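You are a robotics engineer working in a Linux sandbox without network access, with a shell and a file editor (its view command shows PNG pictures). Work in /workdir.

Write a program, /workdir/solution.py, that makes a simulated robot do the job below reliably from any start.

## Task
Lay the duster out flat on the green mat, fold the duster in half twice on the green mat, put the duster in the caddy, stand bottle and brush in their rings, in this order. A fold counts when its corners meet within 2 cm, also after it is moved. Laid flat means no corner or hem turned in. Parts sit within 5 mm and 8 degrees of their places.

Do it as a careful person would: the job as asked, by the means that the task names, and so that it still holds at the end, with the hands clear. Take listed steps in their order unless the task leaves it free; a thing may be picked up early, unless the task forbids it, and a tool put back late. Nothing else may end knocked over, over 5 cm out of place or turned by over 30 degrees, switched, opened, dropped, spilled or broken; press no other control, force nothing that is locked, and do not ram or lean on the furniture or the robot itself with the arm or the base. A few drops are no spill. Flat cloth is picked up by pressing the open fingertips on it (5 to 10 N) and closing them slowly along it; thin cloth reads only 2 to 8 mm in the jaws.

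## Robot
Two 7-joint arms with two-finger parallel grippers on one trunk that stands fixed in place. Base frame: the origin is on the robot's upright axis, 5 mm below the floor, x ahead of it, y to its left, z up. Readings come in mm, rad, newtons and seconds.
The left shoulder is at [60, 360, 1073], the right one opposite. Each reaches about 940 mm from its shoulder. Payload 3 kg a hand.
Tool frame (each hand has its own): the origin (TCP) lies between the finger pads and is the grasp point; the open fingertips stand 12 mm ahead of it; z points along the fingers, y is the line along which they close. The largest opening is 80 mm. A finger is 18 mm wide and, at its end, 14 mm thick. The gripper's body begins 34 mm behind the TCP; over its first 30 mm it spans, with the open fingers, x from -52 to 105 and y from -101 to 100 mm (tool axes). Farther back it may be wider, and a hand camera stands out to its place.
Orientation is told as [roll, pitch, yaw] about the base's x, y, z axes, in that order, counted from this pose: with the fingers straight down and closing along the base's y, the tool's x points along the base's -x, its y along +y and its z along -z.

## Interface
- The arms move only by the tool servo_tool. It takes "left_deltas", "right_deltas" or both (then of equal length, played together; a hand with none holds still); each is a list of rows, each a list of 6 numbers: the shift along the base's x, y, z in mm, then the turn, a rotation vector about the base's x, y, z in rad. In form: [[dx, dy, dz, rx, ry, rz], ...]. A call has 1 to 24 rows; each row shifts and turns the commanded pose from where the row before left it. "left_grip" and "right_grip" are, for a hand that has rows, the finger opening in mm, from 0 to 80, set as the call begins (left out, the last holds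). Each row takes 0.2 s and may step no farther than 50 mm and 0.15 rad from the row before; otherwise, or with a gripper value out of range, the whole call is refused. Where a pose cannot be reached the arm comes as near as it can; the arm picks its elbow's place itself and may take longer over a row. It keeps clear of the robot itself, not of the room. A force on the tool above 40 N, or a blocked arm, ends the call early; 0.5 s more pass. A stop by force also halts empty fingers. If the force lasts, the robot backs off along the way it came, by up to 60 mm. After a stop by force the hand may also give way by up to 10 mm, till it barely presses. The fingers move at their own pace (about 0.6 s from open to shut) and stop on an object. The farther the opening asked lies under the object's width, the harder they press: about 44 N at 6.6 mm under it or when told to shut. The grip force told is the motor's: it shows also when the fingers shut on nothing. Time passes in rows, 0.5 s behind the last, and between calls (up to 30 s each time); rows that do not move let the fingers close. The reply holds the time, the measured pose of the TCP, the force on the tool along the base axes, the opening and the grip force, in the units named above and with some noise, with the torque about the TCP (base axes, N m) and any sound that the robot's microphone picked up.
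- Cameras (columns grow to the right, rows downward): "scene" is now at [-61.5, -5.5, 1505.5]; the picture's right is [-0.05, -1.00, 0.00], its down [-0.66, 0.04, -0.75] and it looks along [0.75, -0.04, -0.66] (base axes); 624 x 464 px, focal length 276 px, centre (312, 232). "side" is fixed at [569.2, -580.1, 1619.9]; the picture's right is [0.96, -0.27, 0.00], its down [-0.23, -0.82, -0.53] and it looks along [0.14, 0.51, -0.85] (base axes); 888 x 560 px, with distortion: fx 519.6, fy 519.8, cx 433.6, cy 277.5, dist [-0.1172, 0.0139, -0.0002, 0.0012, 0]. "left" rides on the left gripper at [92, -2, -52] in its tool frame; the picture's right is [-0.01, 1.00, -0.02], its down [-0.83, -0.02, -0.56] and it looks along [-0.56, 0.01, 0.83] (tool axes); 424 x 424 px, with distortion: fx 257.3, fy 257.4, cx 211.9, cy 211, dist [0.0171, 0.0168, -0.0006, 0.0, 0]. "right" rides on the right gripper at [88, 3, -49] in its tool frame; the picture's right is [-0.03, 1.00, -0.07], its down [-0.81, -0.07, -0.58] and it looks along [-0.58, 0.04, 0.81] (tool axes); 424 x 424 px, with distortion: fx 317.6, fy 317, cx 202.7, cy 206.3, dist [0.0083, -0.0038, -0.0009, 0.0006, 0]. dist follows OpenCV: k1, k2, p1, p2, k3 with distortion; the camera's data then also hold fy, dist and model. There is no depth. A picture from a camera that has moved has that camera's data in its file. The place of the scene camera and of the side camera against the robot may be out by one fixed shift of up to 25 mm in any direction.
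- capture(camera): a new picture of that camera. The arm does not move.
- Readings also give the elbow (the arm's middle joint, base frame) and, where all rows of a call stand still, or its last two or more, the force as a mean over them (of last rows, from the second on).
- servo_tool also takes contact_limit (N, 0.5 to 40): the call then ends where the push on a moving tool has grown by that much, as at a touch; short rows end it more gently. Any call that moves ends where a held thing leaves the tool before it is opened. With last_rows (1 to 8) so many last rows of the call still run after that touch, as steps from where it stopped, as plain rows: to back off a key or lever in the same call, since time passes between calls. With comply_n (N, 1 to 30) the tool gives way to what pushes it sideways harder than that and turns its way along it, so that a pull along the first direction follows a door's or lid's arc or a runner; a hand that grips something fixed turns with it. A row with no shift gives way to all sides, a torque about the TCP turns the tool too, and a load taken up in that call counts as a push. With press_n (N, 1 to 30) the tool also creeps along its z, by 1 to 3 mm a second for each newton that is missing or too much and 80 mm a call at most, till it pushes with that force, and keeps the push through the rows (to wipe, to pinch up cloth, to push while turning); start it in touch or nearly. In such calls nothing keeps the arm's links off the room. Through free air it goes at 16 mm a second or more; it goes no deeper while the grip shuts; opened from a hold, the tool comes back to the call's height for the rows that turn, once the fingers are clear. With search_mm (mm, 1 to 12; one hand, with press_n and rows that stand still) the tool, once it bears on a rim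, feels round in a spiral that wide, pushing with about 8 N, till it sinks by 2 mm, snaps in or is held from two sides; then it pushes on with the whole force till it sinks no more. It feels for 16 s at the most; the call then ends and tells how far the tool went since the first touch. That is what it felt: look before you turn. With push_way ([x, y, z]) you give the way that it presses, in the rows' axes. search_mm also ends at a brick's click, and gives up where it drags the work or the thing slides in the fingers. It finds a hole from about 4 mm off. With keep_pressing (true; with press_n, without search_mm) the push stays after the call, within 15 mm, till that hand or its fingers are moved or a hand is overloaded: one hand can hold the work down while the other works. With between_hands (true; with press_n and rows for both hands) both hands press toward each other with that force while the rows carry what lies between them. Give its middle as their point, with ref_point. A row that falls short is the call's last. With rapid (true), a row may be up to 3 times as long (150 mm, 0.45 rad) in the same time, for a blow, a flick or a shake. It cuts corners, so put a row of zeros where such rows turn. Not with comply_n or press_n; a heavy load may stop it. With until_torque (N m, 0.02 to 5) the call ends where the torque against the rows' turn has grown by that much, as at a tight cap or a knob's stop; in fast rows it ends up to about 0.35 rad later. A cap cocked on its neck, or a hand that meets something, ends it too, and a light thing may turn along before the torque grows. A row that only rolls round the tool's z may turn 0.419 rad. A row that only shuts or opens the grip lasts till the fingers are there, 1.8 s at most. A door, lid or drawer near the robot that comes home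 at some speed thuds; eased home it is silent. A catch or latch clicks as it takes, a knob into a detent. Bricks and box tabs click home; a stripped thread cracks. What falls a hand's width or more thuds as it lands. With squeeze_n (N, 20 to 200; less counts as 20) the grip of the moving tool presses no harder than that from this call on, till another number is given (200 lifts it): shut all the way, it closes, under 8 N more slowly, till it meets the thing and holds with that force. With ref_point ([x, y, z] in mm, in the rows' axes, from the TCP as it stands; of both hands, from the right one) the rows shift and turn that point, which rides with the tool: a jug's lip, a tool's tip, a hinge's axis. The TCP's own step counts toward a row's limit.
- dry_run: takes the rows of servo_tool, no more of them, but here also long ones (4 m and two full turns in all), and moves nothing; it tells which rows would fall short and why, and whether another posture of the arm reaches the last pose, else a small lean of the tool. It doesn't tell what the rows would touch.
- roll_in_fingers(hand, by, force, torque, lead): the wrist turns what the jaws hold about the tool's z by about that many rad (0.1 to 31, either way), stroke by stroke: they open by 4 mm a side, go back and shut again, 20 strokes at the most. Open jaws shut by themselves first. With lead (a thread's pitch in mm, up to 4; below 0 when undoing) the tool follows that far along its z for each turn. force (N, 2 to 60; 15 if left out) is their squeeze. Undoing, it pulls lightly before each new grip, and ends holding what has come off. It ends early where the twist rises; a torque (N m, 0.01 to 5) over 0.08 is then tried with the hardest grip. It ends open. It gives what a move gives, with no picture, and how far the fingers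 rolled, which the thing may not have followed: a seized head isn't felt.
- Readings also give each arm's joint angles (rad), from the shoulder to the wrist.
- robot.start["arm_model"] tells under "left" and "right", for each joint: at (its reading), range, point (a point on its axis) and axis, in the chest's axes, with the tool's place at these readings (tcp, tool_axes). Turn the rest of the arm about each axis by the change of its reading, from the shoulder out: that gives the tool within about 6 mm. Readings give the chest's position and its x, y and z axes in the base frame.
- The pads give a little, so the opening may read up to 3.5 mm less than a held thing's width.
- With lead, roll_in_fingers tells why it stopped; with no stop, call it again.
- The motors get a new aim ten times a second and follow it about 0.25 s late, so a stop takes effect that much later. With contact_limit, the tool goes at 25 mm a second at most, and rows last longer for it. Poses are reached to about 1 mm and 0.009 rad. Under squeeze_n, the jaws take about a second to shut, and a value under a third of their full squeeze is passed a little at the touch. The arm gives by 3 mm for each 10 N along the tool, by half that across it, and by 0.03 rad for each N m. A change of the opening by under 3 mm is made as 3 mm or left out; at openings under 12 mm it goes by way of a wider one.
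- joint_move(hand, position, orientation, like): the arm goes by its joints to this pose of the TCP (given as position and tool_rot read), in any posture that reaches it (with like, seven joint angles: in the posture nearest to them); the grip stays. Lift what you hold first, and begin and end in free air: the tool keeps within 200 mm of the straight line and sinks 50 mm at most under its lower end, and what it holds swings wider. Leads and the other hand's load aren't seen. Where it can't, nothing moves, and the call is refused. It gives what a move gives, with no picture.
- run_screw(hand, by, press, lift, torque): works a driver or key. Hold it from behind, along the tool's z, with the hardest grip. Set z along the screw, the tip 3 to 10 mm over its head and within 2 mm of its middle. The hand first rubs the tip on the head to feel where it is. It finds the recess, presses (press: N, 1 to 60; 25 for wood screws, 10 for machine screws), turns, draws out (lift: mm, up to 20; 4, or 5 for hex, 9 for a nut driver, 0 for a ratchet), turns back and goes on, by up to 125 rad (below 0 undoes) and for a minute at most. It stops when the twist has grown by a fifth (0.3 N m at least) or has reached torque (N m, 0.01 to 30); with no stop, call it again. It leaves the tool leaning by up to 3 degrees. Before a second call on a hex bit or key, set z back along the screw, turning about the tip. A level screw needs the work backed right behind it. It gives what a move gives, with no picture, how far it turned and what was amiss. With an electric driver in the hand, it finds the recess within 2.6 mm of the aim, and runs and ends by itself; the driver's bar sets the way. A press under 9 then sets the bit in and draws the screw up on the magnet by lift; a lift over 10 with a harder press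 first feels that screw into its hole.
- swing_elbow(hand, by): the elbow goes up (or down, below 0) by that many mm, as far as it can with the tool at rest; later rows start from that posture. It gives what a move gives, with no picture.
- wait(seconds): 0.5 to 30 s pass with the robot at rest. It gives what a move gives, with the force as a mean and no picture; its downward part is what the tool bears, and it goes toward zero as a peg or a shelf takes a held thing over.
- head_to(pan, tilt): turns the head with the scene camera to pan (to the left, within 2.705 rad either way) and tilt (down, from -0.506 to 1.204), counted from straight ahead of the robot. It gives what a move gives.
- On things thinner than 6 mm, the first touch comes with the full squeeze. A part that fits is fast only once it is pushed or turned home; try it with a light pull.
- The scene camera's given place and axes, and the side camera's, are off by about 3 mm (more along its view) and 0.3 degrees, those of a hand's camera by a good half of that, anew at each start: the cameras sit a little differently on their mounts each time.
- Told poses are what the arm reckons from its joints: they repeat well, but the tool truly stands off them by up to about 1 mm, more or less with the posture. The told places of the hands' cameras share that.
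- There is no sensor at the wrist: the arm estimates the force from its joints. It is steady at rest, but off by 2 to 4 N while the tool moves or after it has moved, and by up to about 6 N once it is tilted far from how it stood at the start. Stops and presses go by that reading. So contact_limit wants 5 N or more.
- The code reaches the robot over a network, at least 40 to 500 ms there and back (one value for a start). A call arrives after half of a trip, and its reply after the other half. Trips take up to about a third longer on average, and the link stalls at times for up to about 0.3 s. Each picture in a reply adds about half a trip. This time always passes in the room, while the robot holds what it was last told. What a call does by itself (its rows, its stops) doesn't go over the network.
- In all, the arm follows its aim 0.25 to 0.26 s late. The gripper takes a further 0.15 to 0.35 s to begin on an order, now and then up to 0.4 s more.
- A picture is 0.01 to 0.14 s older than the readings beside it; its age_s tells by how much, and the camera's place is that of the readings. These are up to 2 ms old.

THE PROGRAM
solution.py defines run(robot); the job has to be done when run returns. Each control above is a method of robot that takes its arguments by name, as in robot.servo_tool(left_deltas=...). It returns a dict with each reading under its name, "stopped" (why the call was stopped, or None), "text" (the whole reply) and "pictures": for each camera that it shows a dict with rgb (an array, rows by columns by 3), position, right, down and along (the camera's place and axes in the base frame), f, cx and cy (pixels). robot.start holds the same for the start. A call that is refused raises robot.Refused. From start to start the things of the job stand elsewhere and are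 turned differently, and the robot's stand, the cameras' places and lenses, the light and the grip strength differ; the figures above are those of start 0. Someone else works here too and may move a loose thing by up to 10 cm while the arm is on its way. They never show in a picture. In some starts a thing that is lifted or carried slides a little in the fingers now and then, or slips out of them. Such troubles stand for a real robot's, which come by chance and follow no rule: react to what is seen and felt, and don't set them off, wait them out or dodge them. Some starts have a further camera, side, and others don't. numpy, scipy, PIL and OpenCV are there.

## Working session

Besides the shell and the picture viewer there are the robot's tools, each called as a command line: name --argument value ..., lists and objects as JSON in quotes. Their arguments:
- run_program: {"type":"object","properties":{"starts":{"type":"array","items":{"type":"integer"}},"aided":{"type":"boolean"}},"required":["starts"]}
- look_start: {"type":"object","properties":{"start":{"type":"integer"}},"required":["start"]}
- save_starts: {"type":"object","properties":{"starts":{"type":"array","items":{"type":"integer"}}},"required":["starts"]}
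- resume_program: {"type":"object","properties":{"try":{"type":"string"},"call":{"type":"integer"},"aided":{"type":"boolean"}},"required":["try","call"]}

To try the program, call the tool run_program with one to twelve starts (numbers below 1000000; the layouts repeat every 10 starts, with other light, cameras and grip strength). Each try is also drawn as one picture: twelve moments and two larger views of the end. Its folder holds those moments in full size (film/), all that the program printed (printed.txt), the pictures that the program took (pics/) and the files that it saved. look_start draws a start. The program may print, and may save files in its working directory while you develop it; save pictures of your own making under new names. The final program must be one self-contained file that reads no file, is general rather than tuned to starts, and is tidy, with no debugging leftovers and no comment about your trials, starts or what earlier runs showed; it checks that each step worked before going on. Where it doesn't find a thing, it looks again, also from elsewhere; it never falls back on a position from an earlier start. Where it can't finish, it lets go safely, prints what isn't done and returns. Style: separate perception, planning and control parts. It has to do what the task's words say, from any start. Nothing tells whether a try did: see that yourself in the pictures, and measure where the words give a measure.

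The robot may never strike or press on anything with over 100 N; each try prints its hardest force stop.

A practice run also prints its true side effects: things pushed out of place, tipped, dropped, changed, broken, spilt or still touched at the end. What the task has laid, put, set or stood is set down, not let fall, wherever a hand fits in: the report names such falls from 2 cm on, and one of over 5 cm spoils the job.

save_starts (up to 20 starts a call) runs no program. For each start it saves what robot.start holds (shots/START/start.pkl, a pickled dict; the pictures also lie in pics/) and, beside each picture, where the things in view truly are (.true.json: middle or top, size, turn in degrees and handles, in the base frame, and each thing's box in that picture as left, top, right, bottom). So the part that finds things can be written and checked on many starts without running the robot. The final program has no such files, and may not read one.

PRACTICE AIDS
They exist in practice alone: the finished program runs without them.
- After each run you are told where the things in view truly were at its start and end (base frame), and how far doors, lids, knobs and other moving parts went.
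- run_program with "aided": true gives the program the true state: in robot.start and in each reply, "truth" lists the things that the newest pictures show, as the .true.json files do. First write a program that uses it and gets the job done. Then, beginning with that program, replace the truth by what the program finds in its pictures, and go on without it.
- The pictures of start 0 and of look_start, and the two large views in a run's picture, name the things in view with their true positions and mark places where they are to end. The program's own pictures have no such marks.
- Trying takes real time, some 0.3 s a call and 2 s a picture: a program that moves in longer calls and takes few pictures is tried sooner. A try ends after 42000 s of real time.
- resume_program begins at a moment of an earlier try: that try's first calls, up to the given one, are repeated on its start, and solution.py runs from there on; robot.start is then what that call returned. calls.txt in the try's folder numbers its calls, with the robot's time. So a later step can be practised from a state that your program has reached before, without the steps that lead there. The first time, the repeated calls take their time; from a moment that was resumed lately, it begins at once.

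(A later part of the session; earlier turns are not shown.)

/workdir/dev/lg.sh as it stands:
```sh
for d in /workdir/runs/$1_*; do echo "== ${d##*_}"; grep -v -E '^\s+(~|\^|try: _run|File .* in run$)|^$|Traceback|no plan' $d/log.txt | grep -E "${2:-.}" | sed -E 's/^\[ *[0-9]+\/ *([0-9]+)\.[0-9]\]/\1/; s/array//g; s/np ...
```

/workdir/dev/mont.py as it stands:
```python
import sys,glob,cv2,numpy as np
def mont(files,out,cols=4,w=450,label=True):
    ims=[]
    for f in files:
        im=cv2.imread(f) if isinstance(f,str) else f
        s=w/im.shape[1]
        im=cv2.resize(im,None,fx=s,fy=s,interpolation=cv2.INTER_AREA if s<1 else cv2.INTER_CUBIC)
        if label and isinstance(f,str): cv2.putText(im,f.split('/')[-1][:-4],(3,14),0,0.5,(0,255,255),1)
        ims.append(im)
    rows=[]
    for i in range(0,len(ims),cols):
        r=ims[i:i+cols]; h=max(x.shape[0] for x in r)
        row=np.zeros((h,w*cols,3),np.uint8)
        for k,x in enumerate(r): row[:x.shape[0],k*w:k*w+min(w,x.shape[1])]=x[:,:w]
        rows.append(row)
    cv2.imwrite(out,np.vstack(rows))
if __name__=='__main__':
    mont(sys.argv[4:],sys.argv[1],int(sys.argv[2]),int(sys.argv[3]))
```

```bash
cd /workdir; sh dev/lg.sh 030 'tip err|quad|slide|tug|Setback|Error|posture|STOP|END|caddy' 110 | grep -v raise
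```

```text
== start40
32 caddy [-41.4 306.3] 0.01
41 tip error [75.8 -10.7] [-1. -0.3] 2.19
41 tug right [-53. -147.9] [-0.9 163.6 17.1]
65 quad [-25.1 -15.5] 0.44 [281. 309. 264. 320.] [5. 20. 3. 24.] 17 0.82
65 slide [-6.7 -7.4] 0.47 [-4. -36.] 1.15
87 quad [-23.1 -34.2] 0.01 [275. 309. 266. 326.] [5. 16. 1. 11.] 17 0.84
87 tug right [-158.8 -194.2] [-198.6 -242.4 16. ]
105 quad [-58.5 -76.4] 0.01 [294. 306. 267. 317.] [2. 7. 1. 16.] 18 0.86
105 tug right [77.8 -217.2] [121.7 -236.3 21.8]
128 quad [-27.8 -99.4] 0.12 [285. 316. 291. 319.] [5. 12. 4. 15.] 26 0.91
128 tug right [-186.2 31.7] [-198.6 55.5 16. ]
142 quad [-42.9 -85.7] 0.08 [301. 314. 283. 319.] [3. 10. 2. 11.] 20 0.92
142 tug right [-177.4 -237.9] [-180.1 -263.8 16. ]
156 quad [-53.8 -104.3] 0.1 [322. 315. 280. 321.] [4. 7. 3. 11.] 24 0.94
156 tug right [120.9 -225.8] [123. -239.3 21.3]
180 quad [-36.5 -112.6] 0.14 [318. 322. 315. 318.] [3. 4. 2. 11.] 7 1.0
180 slide [-36.5 -112.6] 0.14 [-4. -36.] 1.34
204 quad [-7.9 -39.4] 0.01 [319. 328. 312. 321.] [4. 8. 0. 1.] 8 1.0
225 quad [-72.5 -35.6] -0.01 [318. 322. 316. 319.] [6. 3. 68. 10.] 61 0.94
264 quad [-92.5 -36.5] 0.01 [160. 325. 158. 330.] [4. 3. 3. 3.] 7 0.51
282 quad [-79.3 -36.4] 0.01 [320. 157. 323. 158.] [0. 5. 4. 10.] 7 0.5
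308 quad [-77.7 -38.6] 0.01 [167. 160. 158. 163.] [1. 8. 1. 6.] 6 0.26
308 END calls 149
== start41
38 caddy [54. 309.5] 0.34
48 tip error [3.4 -0.9] [0.8 -0.7] 1.73
48 tug right [-18.4 -180.4] [-4.3 145.6 20.2]
76 quad [23.1 -83.1] -0.72 [298. 280. 287. 311.] [1. 0. 8. 4.] 12 0.85
76 slide [20.4 -71.2] 0.86 [-4. -32.5] 0.93
101 quad [-9.3 -41.1] 0.05 [271. 301. 303. 294.] [2. 1. 3. 7.] 13 0.84
101 tug right [-150.9 85.6] [-195.8 120.6 16. ]
115 quad [-30.9 -22.9] 0.06 [317. 312. 307. 319.] [2. 5. 3. 7.] 6 0.97
115 slide [-30.9 -22.9] 0.06 [-4. -32.5] 1.32
142 quad [-15.2 -29.9] 0.01 [297. 319. 314. 318.] [1. 3. 10. 1.] 7 0.96
163 quad [-78.2 -30.5] 0.04 [274. 316. 324. 318.] [4. 1. 16. 8.] 23 0.93
203 quad [-96.2 -28.2] 0.03 [151. 326. 154. 316.] [11. 2. 3. 3.] 9 0.48
222 quad [-82.5 -34. ] -0.04 [315. 155. 282. 149.] [1. 10. 1. 8.] 9 0.44
242 quad [-82.5 -35.3] -0.01 [312. 156. 284. 147.] [1. 10. 1. 9.] 10 0.44
271 quad [-78. -36.3] -0.04 [163. 161. 153. 143.] [1. 16. 7. 4.] 12 0.23
271 END calls 125
== start42
29 caddy [-42.4 319. ] -0.02
43 tip error [3.9 0.5] [0.5 -0.9] 1.99
43 tug right [67. -106.] [-1.6 163. 18.1]
66 quad [36.5 -54.3] -0.62 [307. 295. 282. 320.] [1. 2. 16. 6.] 13 0.89
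66 slide [27. -53.3] 0.86 [-4. -36.] 1.35
92 quad [2.7 -46.1] 0.16 [283. 310. 303. 299.] [2. 1. 3. 14.] 9 0.87
92 tug right [-152. 70.] [-196.3 99.6 16. ]
110 quad [-19.2 -29.6] 0.14 [321. 319. 316. 322.] [3. 2. 5. 8.] 6 1.01
110 slide [-19.2 -29.6] 0.14 [-4. -36.] 1.33
134 quad [-12.1 -33.6] 0.04 [302. 322. 316. 324.] [5. 1. 8. 0.] 8 0.98
159 quad [-73.7 -38.2] -0.02 [320. 321. 310. 317.] [5. 4. 3. 7.] 25 0.98
197 quad [-89.9 -27. ] 0.03 [157. 330. 158. 321.] [12. 2. 1. 2.] 16 0.5
213 quad [-84.1 -39. ] -0.05 [320. 157. 297. 151.] [3. 7. 1. 12.] 9 0.47
227 quad [-83.5 -37.3] -0.02 [319. 156. 298. 150.] [4. 7. 1. 12.] 10 0.46
252 quad [-76.5 -31.4] 0.01 [168. 175. 164. 149.] [1. 13. 16. 1.] 11 0.26
252 END calls 121
== start43
26 caddy [5.8 282. ] 0.4
39 tip error [-0.5 2.2] [0.1 -1. ] 1.67
39 tug right [-7.7 -148. ] [-0.2 134.5 16. ]
57 quad [-14.7 -94.5] -0.82 [319. 240. 297. 342.] [15. 17. 8. 8.] 14 0.83
 self.slide_sheet(Place(place.centre,wrap(place.yaw - 0.4,np.pi / 2) + 0.4),goal)
 File "solution.py",line 1099,in slide_sheet
<run_path>.Setback: no hand has a clear way
57 END calls 33
== start44
32 caddy [-19.5 289.3] 0.43
45 tip error [-4.3 2.7] [-0.2 -1. ] 1.56
45 tug right [-17.7 -47.8] [0. 149.4 16. ]
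70 quad [-20.7 -73.6] 0.7 [323. 329. 295. 282.] [4. 8. 8. 17.] 12 0.91
70 slide [-22.8 -68.4] 0.68 [-4. -50.6] 0.91
114 quad [-10.8 -59.4] 0.1 [302. 323. 296. 310.] [3. 7. 1. 19.] 13 0.92
114 tug right [142. -197.5] [179. -190.5 21.5]
128 quad [6.7 -63.9] 0.16 [313. 318. 318. 315.] [8. 0. 1. 14.] 11 0.98
128 slide [6.7 -63.9] 0.16 [-4. -50.6] 1.1
152 quad [-0.5 -52.9] 0.02 [311. 321. 315. 312.] [6. 1. 6. 14.] 11 0.97
176 quad [-71.9 -56.3] -0.02 [321. 318. 297. 317.] [7. 7. 2. 10.] 55 0.92
219 quad [-90.6 -52.7] 0.0 [154. 323. 158. 325.] [5. 3. 16. 2.] 11 0.49
237 quad [-82. -51.] 0.0 [315. 155. 299. 155.] [2. 7. 4. 15.] 11 0.47
264 quad [-80.9 -55.1] -0.02 [167. 154. 166. 160.] [1. 4. 1. 5.] 4 0.26
264 END calls 115
== start45
32 caddy [30.7 296.1] 0.18
45 tip error [2.3 -0.6] [0.1 -1. ] 1.54
45 tug right [75.3 -66.9] [3. 158. 16.]
69 quad [44.1 -57.8] -0.61 [315. 255. 291. 332.] [14. 3. 14. 3.] 10 0.84
 self.slide_sheet(Place(place.centre,wrap(place.yaw - 0.4,np.pi / 2) + 0.4),goal)
 File "solution.py",line 1099,in slide_sheet
<run_path>.Setback: no hand has a clear way
69 END calls 34
== start46
29 caddy [-23.4 325.4] -0.01
41 tip error [0.9 -1.6] [0.4 -0.9] 1.68
41 tug right [-1.6 -127.1] [-1.7 166.1 18.1]
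68 quad [7.3 -56.3] -0.77 [312. 233. 309. 331.] [13. 11. 16. 7.] 11 0.82
68 slide [23. -45.5] 0.86 [-4. -33.] 0.99
94 quad [-22.5 -29.7] 0.01 [288. 299. 267. 315.] [1. 5. 3. 8.] 14 0.84
94 tug right [115.2 -164.7] [138.4 -193.8 20.9]
120 quad [-4.6 -43.1] 0.04 [287. 318. 290. 312.] [4. 8. 1. 6.] 27 0.9
120 tug right [-150.7 105.4] [-172.7 126.3 16. ]
134 quad [-25.2 -23.9] 0.02 [295. 312. 286. 323.] [3. 4. 4. 3.] 23 0.92
134 tug right [124.9 -178.7] [133.9 -176.3 22.1]
158 quad [-14.9 -32. ] 0.08 [291. 316. 286. 322.] [5. 7. 3. 4.] 26 0.92
158 tug right [-169.6 115.7] [-193.6 136.2 16. ]
173 quad [-40.8 -8. ] 0.07 [305. 314. 277. 322.] [3. 6. 5. 1.] 15 0.92
173 tug right [115.9 -155.7] [133.7 -153.4 20.7]
199 quad [-22.9 -19.7] 0.14 [290. 316. 288. 320.] [1. 7. 4. 3.] 23 0.92
199 tug right [-189.7 114.6] [-196.5 133.3 16. ]
212 quad [-38. -4.2] 0.1 [300. 314. 279. 322.] [3. 6. 6. 0.] 18 0.92
212 tug right [124.4 -147.8] [131.6 -143.8 22. ]
<run_path>.Setback: not aligned
229 END calls 106
== start47
29 caddy [-43.4 295.6] 0.05
39 tip error [2.5 2.4] [0.6 -0.8] 2.06
39 tug right [10.3 -166.8] [-1.3 163.4 17.8]
57 quad [33.2 -56.2] -0.64 [308. 244. 313. 334.] [14. 16. 17. 9.] 15 0.84
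57 slide [48.3 -44.8] 0.99 [-4. -36.] 0.42
90 quad [-20.1 -31.2] 0.0 [304. 300. 275. 316.] [5. 3. 1. 8.] 15 0.87
90 tug right [120.9 -165.1] [130. -180.1 21.2]
117 quad [-8.8 -36.9] 0.03 [305. 315. 285. 320.] [6. 3. 2. 5.] 15 0.92
117 tug right [-156.7 110.8] [-179.1 130.9 16. ]
130 quad [-23.2 -21.4] 0.0 [325. 320. 288. 323.] [4. 8. 3. 0.] 18 0.97
130 tug right [134.8 -175.9] [135.2 -171.9 21.2]
156 quad [-14.2 -20.8] 0.06 [315. 321. 321. 323.] [4. 3. 0. 2.] 5 1.01
156 slide [-14.2 -20.8] 0.06 [-4. -36.] 1.25
178 quad [-6.5 -32.8] 0.01 [314. 323. 318. 323.] [5. 3. 3. 1.] 4 1.0
202 quad [-72.1 -40.2] -0.02 [319. 321. 312. 319.] [6. 3. 57. 11.] 64 0.94
239 quad [-99. -36.5] 0.0 [160. 322. 156. 332.] [6. 2. 2. 2.] 4 0.51
256 quad [-81.3 -36.8] -0.0 [315. 157. 326. 158.] [1. 2. 3. 10.] 7 0.49
283 quad [-79.3 -42.9] 0.03 [165. 164. 164. 156.] [3. 4. 3. 5.] 4 0.26
283 END calls 132
== start48
30 caddy [33.8 310.5] 0.04
42 tip error [0.4 1.1] [0.6 -0.8] 1.83
42 tug right [15. -147.3] [-2.1 163.9 18.8]
71 quad [32.9 -54.6] -0.64 [297. 289. 292. 322.] [2. 2. 9. 6.] 13 0.89
71 slide [29.7 -43.8] 0.94 [-4. -35.] 1.13
101 quad [-13.9 -40.4] 0.14 [268. 287. 317. 309.] [0. 3. 5. 18.] 20 0.86
101 tug right [-156.1 89.8] [-197.6 98.8 16. ]
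114 quad [-25.8 -33.1] 0.15 [308. 304. 318. 323.] [0. 6. 5. 13.] 10 0.97
114 slide [-25.8 -33.1] 0.15 [-4. -35.] 1.36
134 quad [-15.8 -30.5] 0.06 [275. 314. 315. 325.] [2. 5. 12. 7.] 13 0.93
134 tug left [111.3 149.8] [125.8 132.8 22.3]
163 quad [-12.1 -31.3] 0.04 [294. 313. 310. 325.] [2. 4. 12. 6.] 10 0.95
163 tug right [146.8 -165.6] [140.9 -185. 21.8]
189 quad [-5. -34.4] 0.01 [313. 322. 319. 322.] [3. 2. 3. 1.] 6 1.0
211 quad [-72.3 -40.1] -0.02 [318. 322. 311. 319.] [5. 2. 32. 12.] 48 0.96
248 quad [-92.3 -35. ] 0.03 [155. 327. 161. 321.] [2. 2. 1. 8.] 8 0.5
265 quad [-85.1 -38.4] -0.05 [317. 157. 293. 150.] [1. 5. 0. 13.] 10 0.46
277 quad [-84.4 -38.1] -0.03 [316. 156. 295. 150.] [2. 6. 1. 12.] 9 0.46
303 quad [-80.5 -36.3] 0.02 [167. 169. 166. 150.] [2. 11. 8. 2.] 8 0.26
303 END calls 144
== start49
29 caddy [12.6 311. ] -0.13
41 tip error [7.6 22.7] [-0.9 -0.5] 1.66
41 tug right [-49.5 -148.7] [0. 164.5 16. ]
67 quad [23.2 1.3] -0.8 [307. 308. 302. 299.] [28. 8. 18. 7.] 23 0.89
67 slide [21. 7.5] 0.79 [-4. -35.5] 1.09
92 quad [-5.6 -41.8] 0.02 [302. 317. 297. 308.] [2. 8. 3. 6.] 5 0.91
92 tug right [133. -191.5] [174.4 -189.6 17.9]
103 quad [14.4 -47.9] 0.07 [317. 319. 318. 309.] [7. 9. 3. 11.] 9 0.98
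103 slide [14.4 -47.9] 0.07 [-4. -35.5] 1.3
125 quad [-1.6 -39.8] 0.0 [317. 321. 309. 318.] [9. 7. 3. 0.] 6 0.98
148 quad [-71.7 -41.4] -0.03 [320. 317. 306. 315.] [8. 10. 24. 10.] 37 0.95
186 quad [-100. -43.6] 0.04 [151. 320. 155. 323.] [5. 3. 8. 0.] 5 0.48
202 quad [-88.5 -35. ] -0.01 [311. 155. 307. 151.] [4. 5. 1. 15.] 11 0.46
215 quad [-84.8 -35.9] 0.01 [313. 158. 315. 152.] [4. 6. 2. 13.] 10 0.48
239 quad [-78.5 -34.1] 0.03 [164. 157. 162. 154.] [2. 8. 3. 5.] 5 0.25
239 END calls 121
```

```bash
cd /workdir && for s in 40 41 42 44 47 48 49; do echo "== $s"; grep -E -A1 'taut|scooped|corner|release' runs/030_start$s/log.txt | grep -E 'taut|scooped|corner' | sed -E 's/^\[[^]]*\]//; s/array//g; s/np.float64//g; s/ +/ /g; s/\[ /[/g; s/, /,/g; s/,\(\[[^)]*\)//g' | tr '\n' ' ' | cut -c1-420; echo; grep -E "TRUE v.*\('" runs/030_start$s/log.txt | sed -E 's/.*open//; s/ //g' | sed -n '1p;$p'; done; python dev/mont.py tmp/a.png 4 300 $(for s in 40 41 42 44 47 48 49; do ls runs/030_start$s/v*.png | tail -1; done) runs/030_start46/v05.png
```

```text
== 40
 scooped [(3.1),(2.8)]  taut [-7.3,7.1] [[-1.1,1.7,-1.1],[1.1,-3.6,-1.3]]  corner right [-14.5 -195.5] [-11.9 -194.6]  corner left [-14.5 123.5] [-23.6 117.9]  scooped [(5.0)]  corner right [-10.5 39.1] None  corner right [-10.5 -119. ] [1.5 -117.4] 

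0.5top29('01',[-3,-4,17])('32',[7,-5,11])
0.27top44('01',[4,-2,13])('20',[-18,0,6])('21',[-14,-3,19])('23',[-3,-6,5])('30',[-16,5,1])('31',[-12,3,14])
== 41
 scooped [(2.9),(2.9)]  taut [-9.5,9.4] [[-1.4,-0.2,2.8],[-1.0,-2.9,-0.1]]  corner right [-10.5 -192. ] [-21.4 -179.8]  corner left [-10.5 127. ] [-27.6 124.4]  scooped [(5.6)]  corner right [-6.5 38.8] [-7.3 20. ]  corner right [-6.5 -107.9] [-6.3 -112. ] 

0.49top18('01',[2,-4,8])('32',[4,5,5])
0.25top37('01',[3,4,8])('20',[-4,-24,10])('21',[-2,-20,18])('23',[-14,-1,4])('30',[10,-22,6])('31',[13,-19,14])
== 42
 scooped [(2.8),(2.8)]  taut [-8.9,9.6] [[0.5,2.4,0.2],[1.2,-3.7,-2.4]]  corner right [-12. -195.5] [-12. -181.3]  corner left [-12. 123.5] [-20.9 128.7]  scooped [(5.0)]  corner right [-8. 39.5] [-1.4 48.7]  corner right [-8. -110.8] None 

0.51top20('01',[4,-2,9])('32',[0,2,7])
0.27top39('01',[3,4,5])('20',[-14,11,10])('21',[-11,15,15])('23',[-13,2,3])('30',[-1,9,7])('31',[2,13,12])
== 44
 scooped [(2.9),(2.9)]  taut [-8.8,7.6] [[3.2,4.5,0.0],[1.8,-3.9,-0.8]]  corner right [-10.5 -210.1] [-7.2 -206. ]  corner left [-10.5 108.9] [-12.9 109.2]  scooped [(6.1)]  corner right [-6.5 25.4] [-6.3 16.6]  corner right [-6.5 -129.7] [-10.8 -131.8] 

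0.5top23('01',[-2,-3,17])('32',[10,-10,13])
0.27top39('01',[5,1,6])('20',[5,-7,12])('21',[10,-6,18])('23',[-9,-2,5])('30',[14,-5,7])('31',[19,-4,13])
== 47
 scooped [(2.9),(2.9)]  taut [-7.3,7.5] [[-2.7,-1.0,2.3],[-2.3,-0.5,-0.3]]  corner right [-13.5 -195.5] [-18.6 -193.4]  corner left [-13.5 123.5] [-28.9 119.8]  scooped [(5.0)]  corner right [-9.5 39. ] [-3.4 21.4]  corner right [-9.5 -118.3] [-5.6 -114.7] 

0.49top24('01',[-2,-2,19])('32',[8,-7,9])
0.26top40('01',[4,-1,9])('20',[-8,-8,11])('21',[-4,-10,20])('23',[-8,-2,4])('30',[0,-6,7])('31',[4,-7,16])
== 48
 scooped [(2.9),(2.9)]  taut [-10.0,11.5] [[3.2,5.4,0.2],[-1.6,-7.0,2.5]]  corner right [-12. -194.5] [-12.4 -189.8]  corner left [-12. 124.5] [-15.5 123.3]  scooped [(5.3)]  corner right [-8. 40.1] [-3.8 37.8]  corner right [-8. -109.6] None 

0.51top18('01',[2,-1,8])('32',[-3,-1,7])
0.26top36('01',[0,3,6])('20',[-5,7,10])('21',[-5,9,16])('23',[-11,4,3])('30',[5,3,7])('31',[6,6,13])
== 49
 scooped [(3.0),(2.7)]  taut [-10.1,8.6] [[-1.6,1.0,2.0],[-0.1,-4.8,1.9]]  corner right [-14. -195.] [-14.9 -196.7]  corner left [-14. 124.] [-28.2 118.5]  scooped [(5.4)]  corner right [-10. 37.1] [-0.3 37.2]  corner right [-10. -115.1] None 

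0.5top24('01',[0,-4,16])('32',[10,-9,9])
0.27top43('01',[3,1,9])('20',[-8,-5,10])('21',[-5,-4,19])('23',[-9,-4,4])('30',[0,-1,6])('31',[3,0,15])
```

View /workdir/tmp/a.png

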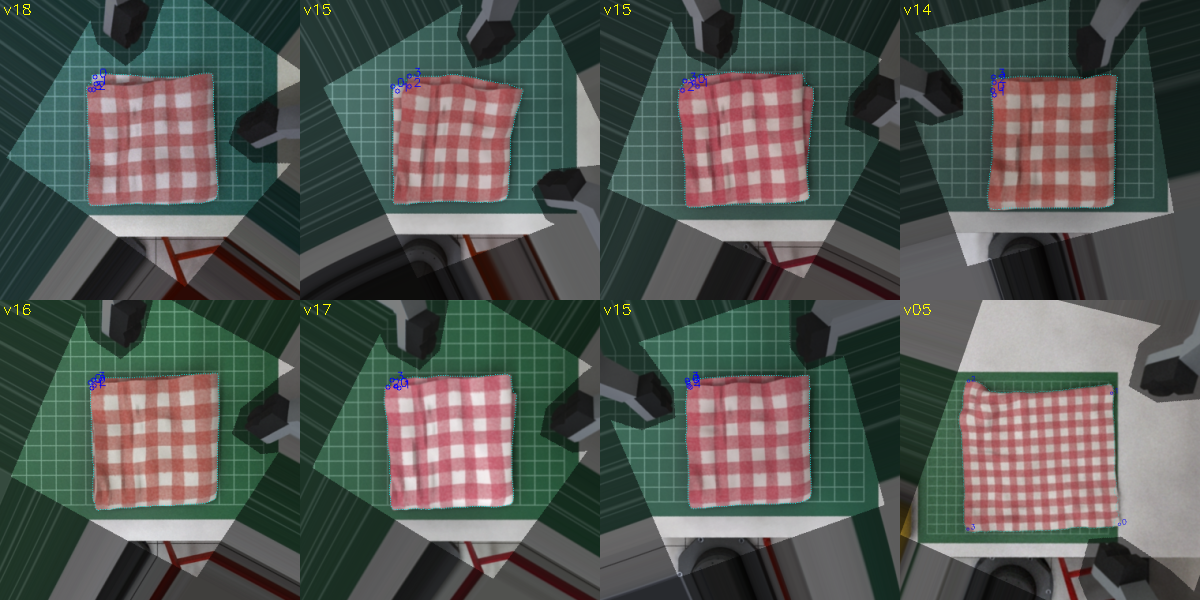

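```bash
cd /workdir && python dev/mont.py tmp/a.png 3 500 runs/030_start46/v0{3,4,8}.png runs/030_start47/v06.png runs/030_start40/v0{3,5}.png; sh dev/lg.sh 030 'TRUE v[3-9]' 110 | sed -n '/start46/,/start48/p'
```

```text
== start46
68 TRUE v3 [[36,-270,3],[146,-96,3],[6,178,6],[-186,-60,5]] open 0.82 top 25
94 TRUE v4 [[-160,-192,3],[102,-162,3],[136,134,5],[-150,114,5]] open 0.82 top 22
120 TRUE v5 [[-136,-210,3],[136,-194,3],[160,102,4],[-146,104,5]] open 0.9 top 26
134 TRUE v6 [[-162,-186,3],[110,-174,3],[140,124,5],[-174,132,5]] open 0.92 top 23
158 TRUE v7 [[-140,-202,3],[132,-178,3],[144,122,5],[-168,114,5]] open 0.91 top 24
173 TRUE v8 [[-172,-178,3],[100,-154,3],[114,150,5],[-200,138,5]] open 0.92 top 26
199 TRUE v9 [[-138,-196,3],[132,-156,3],[122,146,5],[-186,116,5]] open 0.91 top 24
== start47
57 TRUE v3 [[86,-264,2],[179,-73,2],[-4,172,8],[-161,-84,4]] open 0.83 top 28
90 TRUE v4 [[-160,-195,2],[105,-163,2],[144,131,8],[-151,112,4]] open 0.85 top 28
117 TRUE v5 [[-143,-204,2],[135,-182,2],[153,122,8],[-151,109,4]] open 0.89 top 32
130 TRUE v6 [[-171,-183,2],[129,-170,2],[134,138,8],[-179,134,4]] open 0.95 top 28
156 TRUE v7 [[-161,-189,2],[154,-171,2],[132,143,8],[-180,127,4]] open 1.0 top 10
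178 TRUE v8 [[-159,-190,2],[154,-192,2],[142,125,8],[-161,125,4]] open 0.99 top 14
202 TRUE v9 [[-235,-190,-10],[78,-202,2],[82,116,8],[-232,120,-2]] open 0.99 top 10
== start48
```

View /workdir/tmp/a.png

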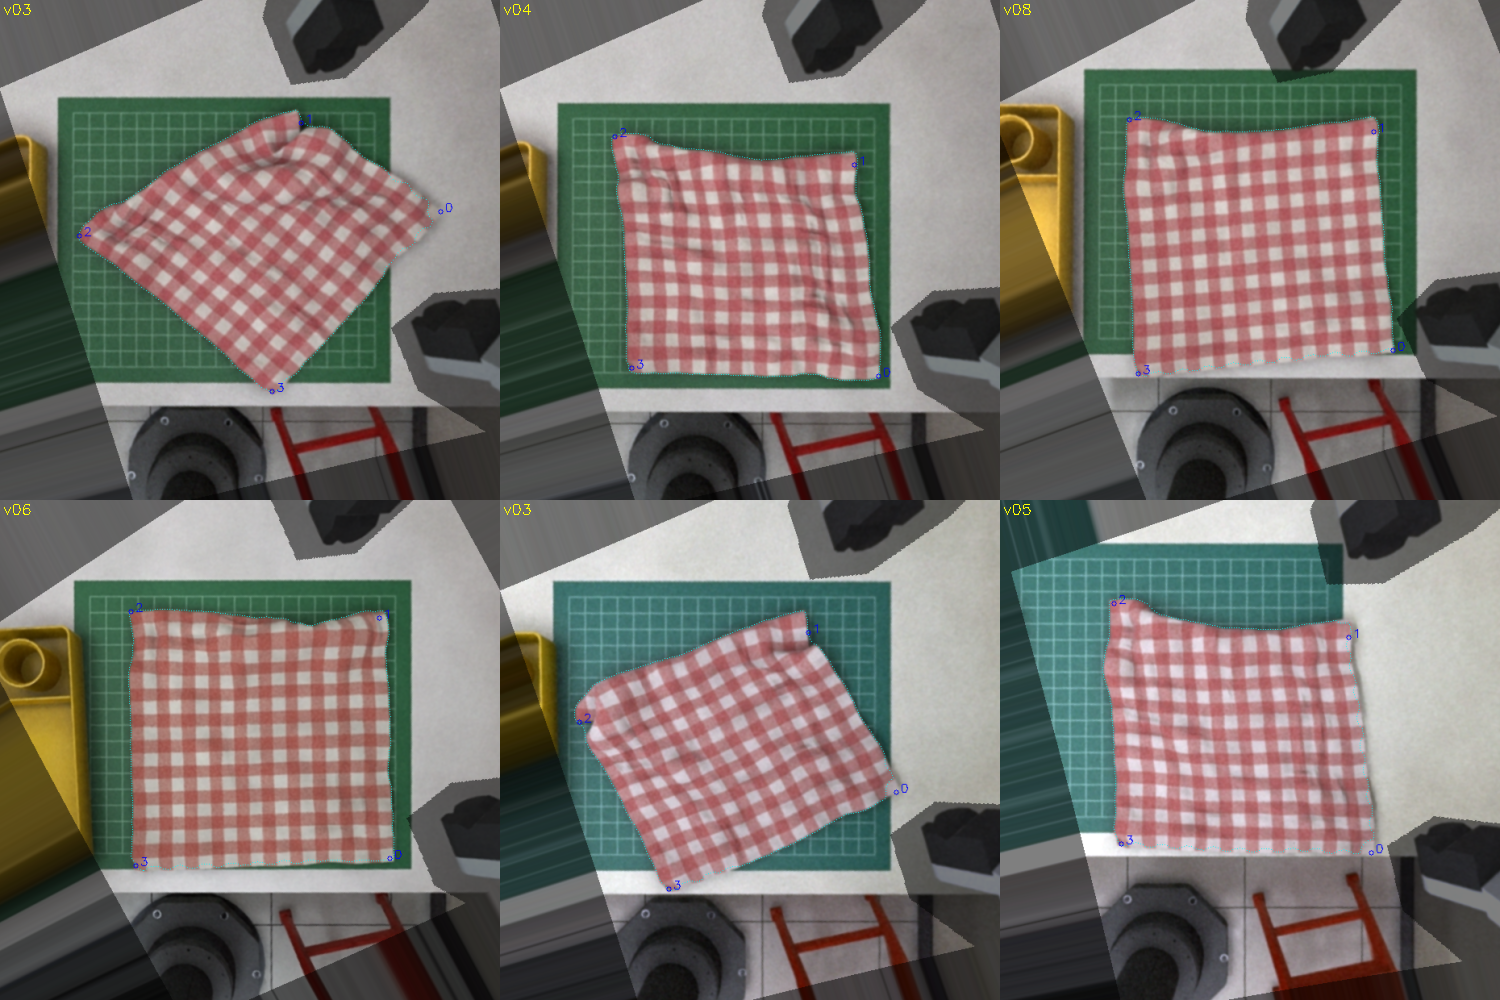

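```bash
cd /workdir && python - <<'E'
import cv2,numpy as np
T=[]
for s in range(40,50):
    im=cv2.imread(f'runs/030_start{s}/v01.png'); im=im[60:400,80:380].copy(); cv2.putText(im,str(s),(5,20),0,0.7,(0,255,255),2); T.append(im)
cv2.imwrite('tmp/a.png',np.vstack([np.hstack(T[:5]),np.hstack(T[5:])]))
E
```

```text
(no output)
```

View /workdir/tmp/a.png

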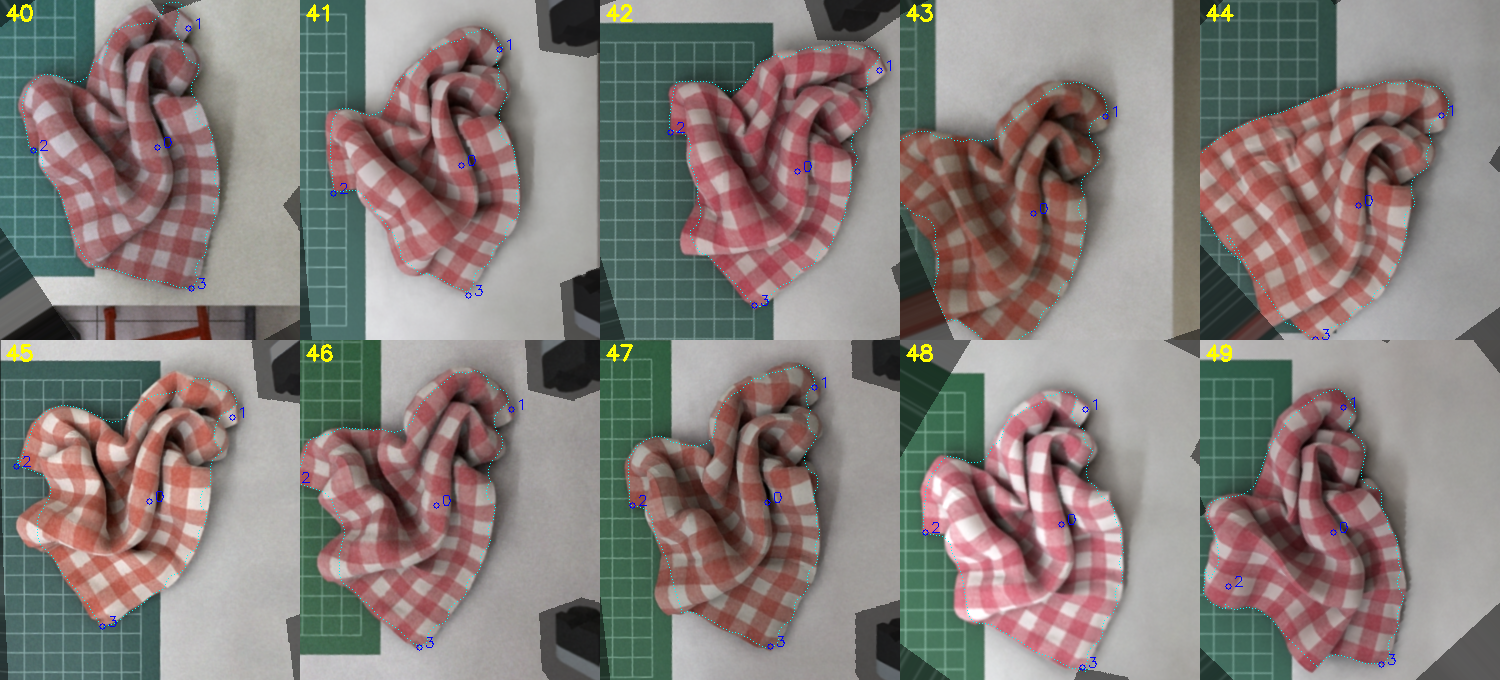

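```bash
cd /workdir && for s in 40 41 42 44 47 48 49; do echo "== $s"; tac runs/030_start$s/log.txt | sed '/at edge/{n;n;q}' | tac | grep -E 'TRUE|at edge|release|scooped' | sed -E 's/^\[[^]]*\]//; s/array//g; s/ open.*//; s/ +/ /g; s/\[ /[/g; s/, /,/g; s/\.[0-9]\b//g; s/TRUE [a-z0-9]*//' | tr '\n' '|'; echo; done
```

```text
== 40
  [[73,36,21],[71,39,3],[-238,32,-16],[-239,37,11]]| at edge [1 -0] 0.02 [[-238,39],[82,46],[81,-111],[-242,-119]]| scooped [(5,([-200,-38,38]),([-9.,-0.,-4.]))]|  [[73,36,21],[71,39,3],[-233,21,28],[-227,27,36]]| release [(5,([-30,-37. ,43. ]),([-3.,-4.,-9.]))]|  [[1,33,20],[-2,36,3],[-19,30,35],[-15,34,31]]|  [[2,34,16],[-2,36,3],[-16,34,22],[-13,39,17]]|
== 41
  [[69,31,11],[65,28,3],[-234,38,-9],[-239,42,-5]]| at edge [-1 -0] -0.02 [[-236,39],[76,41],[57,-113],[-227,-108]]| scooped [(5,([-198,-34,38]),([-10.,0.,-2.]))]|  [[69,31,11],[65,28,3],[-236,19,20],[-240,24,31]]| release [(5,([-39,-45,42]),([-1.,-2.,-10.]))]|  [[-8,41,11],[-10,38,3],[-28,18,50],[0,12,26]]|  [[-7,42,11],[-10,38,3],[-12,18,21],[3,19,17]]|
== 42
  [[69,32,12],[67,28,3],[-238,45,-4],[-242,45,4]]| at edge [-0 0] -0.02 [[-240,40],[79,39],[62,-116],[-235,-111]]| scooped [(5,([-197,-35,38]),([-10.,-0.,-2.]))]|  [[69,32,12],[67,28,3],[-240,21,12],[-240,21,25]]| release [(4,([-32,-25,42]),([-3.,-2.,-9.]))]|  [[-3,38,12],[-4,34,3],[-15,44,33],[-3,39,24]]|  [[-2,38,8],[-4,34,3],[-15,49,18],[-2,47,15]]|
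== 44
  [[70,24,19],[68,26,2],[-228,26,-27],[-234,33,2]]| at edge [-5 -0] 0.01 [[-238,25],[77,28],[66,-127],[-233,-130]]| scooped [(6,([-197,-52. ,37]),([-10.,0.,-2.]))]|  [[70,24,19],[68,26,2],[-231,-13,-11],[-234,18,27]]| release [(6,([-41,-56,41]),([-3.,-2.,-9.]))]|  [[-12,24,15],[-15,25,2],[-85,2,43],[-2,14,26]]|  [[-11,25,8],[-16,25,2],[-6,19,20],[3,21,15]]|
== 47
  [[71,40,22],[69,44,2],[-245,35,-2],[-240,41,10]]| at edge [-2 -0] 0.02 [[-236,39],[79,45],[78,-113],[-247,-118]]| scooped [(5,([-200,-39,38]),([-9.,-0.,-4.]))]|  [[71,40,22],[69,44,2],[-239,25,20],[-236,31,26]]| release [(4,([-37,-46,42]),([-3.,-4.,-9.]))]|  [[-6,40,20],[-7,41,2],[-13,20,44],[-5,27,28]]|  [[-3,41,10],[-6,42,2],[-10,33,22],[-2,35,18]]|
== 48
  [[71,33,10],[71,30,2],[-234,51,-2],[-235,47,6]]| at edge [-2 -1] -0.03 [[-239,40],[77,36],[60,-119],[-235,-110]]| scooped [(5,([-198,-34,38]),([-10.,0.,-2.]))]|  [[71,33,10],[71,30,2],[-237,31,10],[-234,26,24]]| release [(5,([-36. ,-36,42]),([-3.,-2.,-9.]))]|  [[-6,36,10],[-7,33,2],[-22,43,44],[-2,32,26]]|  [[-6,36,8],[-7,33,2],[-12,43,18],[-1,39,16]]|
== 49
  [[72,42,19],[69,42,3],[-235,40,-19],[-235,44,12]]| at edge [-2. 1] 0.01 [[-240,37],[73,46],[71,-112],[-244,-115]]| scooped [(5,([-201,-39. ,38]),([-10.,0.,-2.]))]|  [[72,42,19],[69,42,3],[-240,25,22],[-232,36,27]]| release [(5,([-31,-38,42]),([-3.,-2.,-9.]))]|  [[-4,44,18],[-6,44,3],[-32,36,60],[-6,39,30]]|  [[-3,44,12],[-6,44,3],[-11,40,22],[-2,43,18]]|
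```

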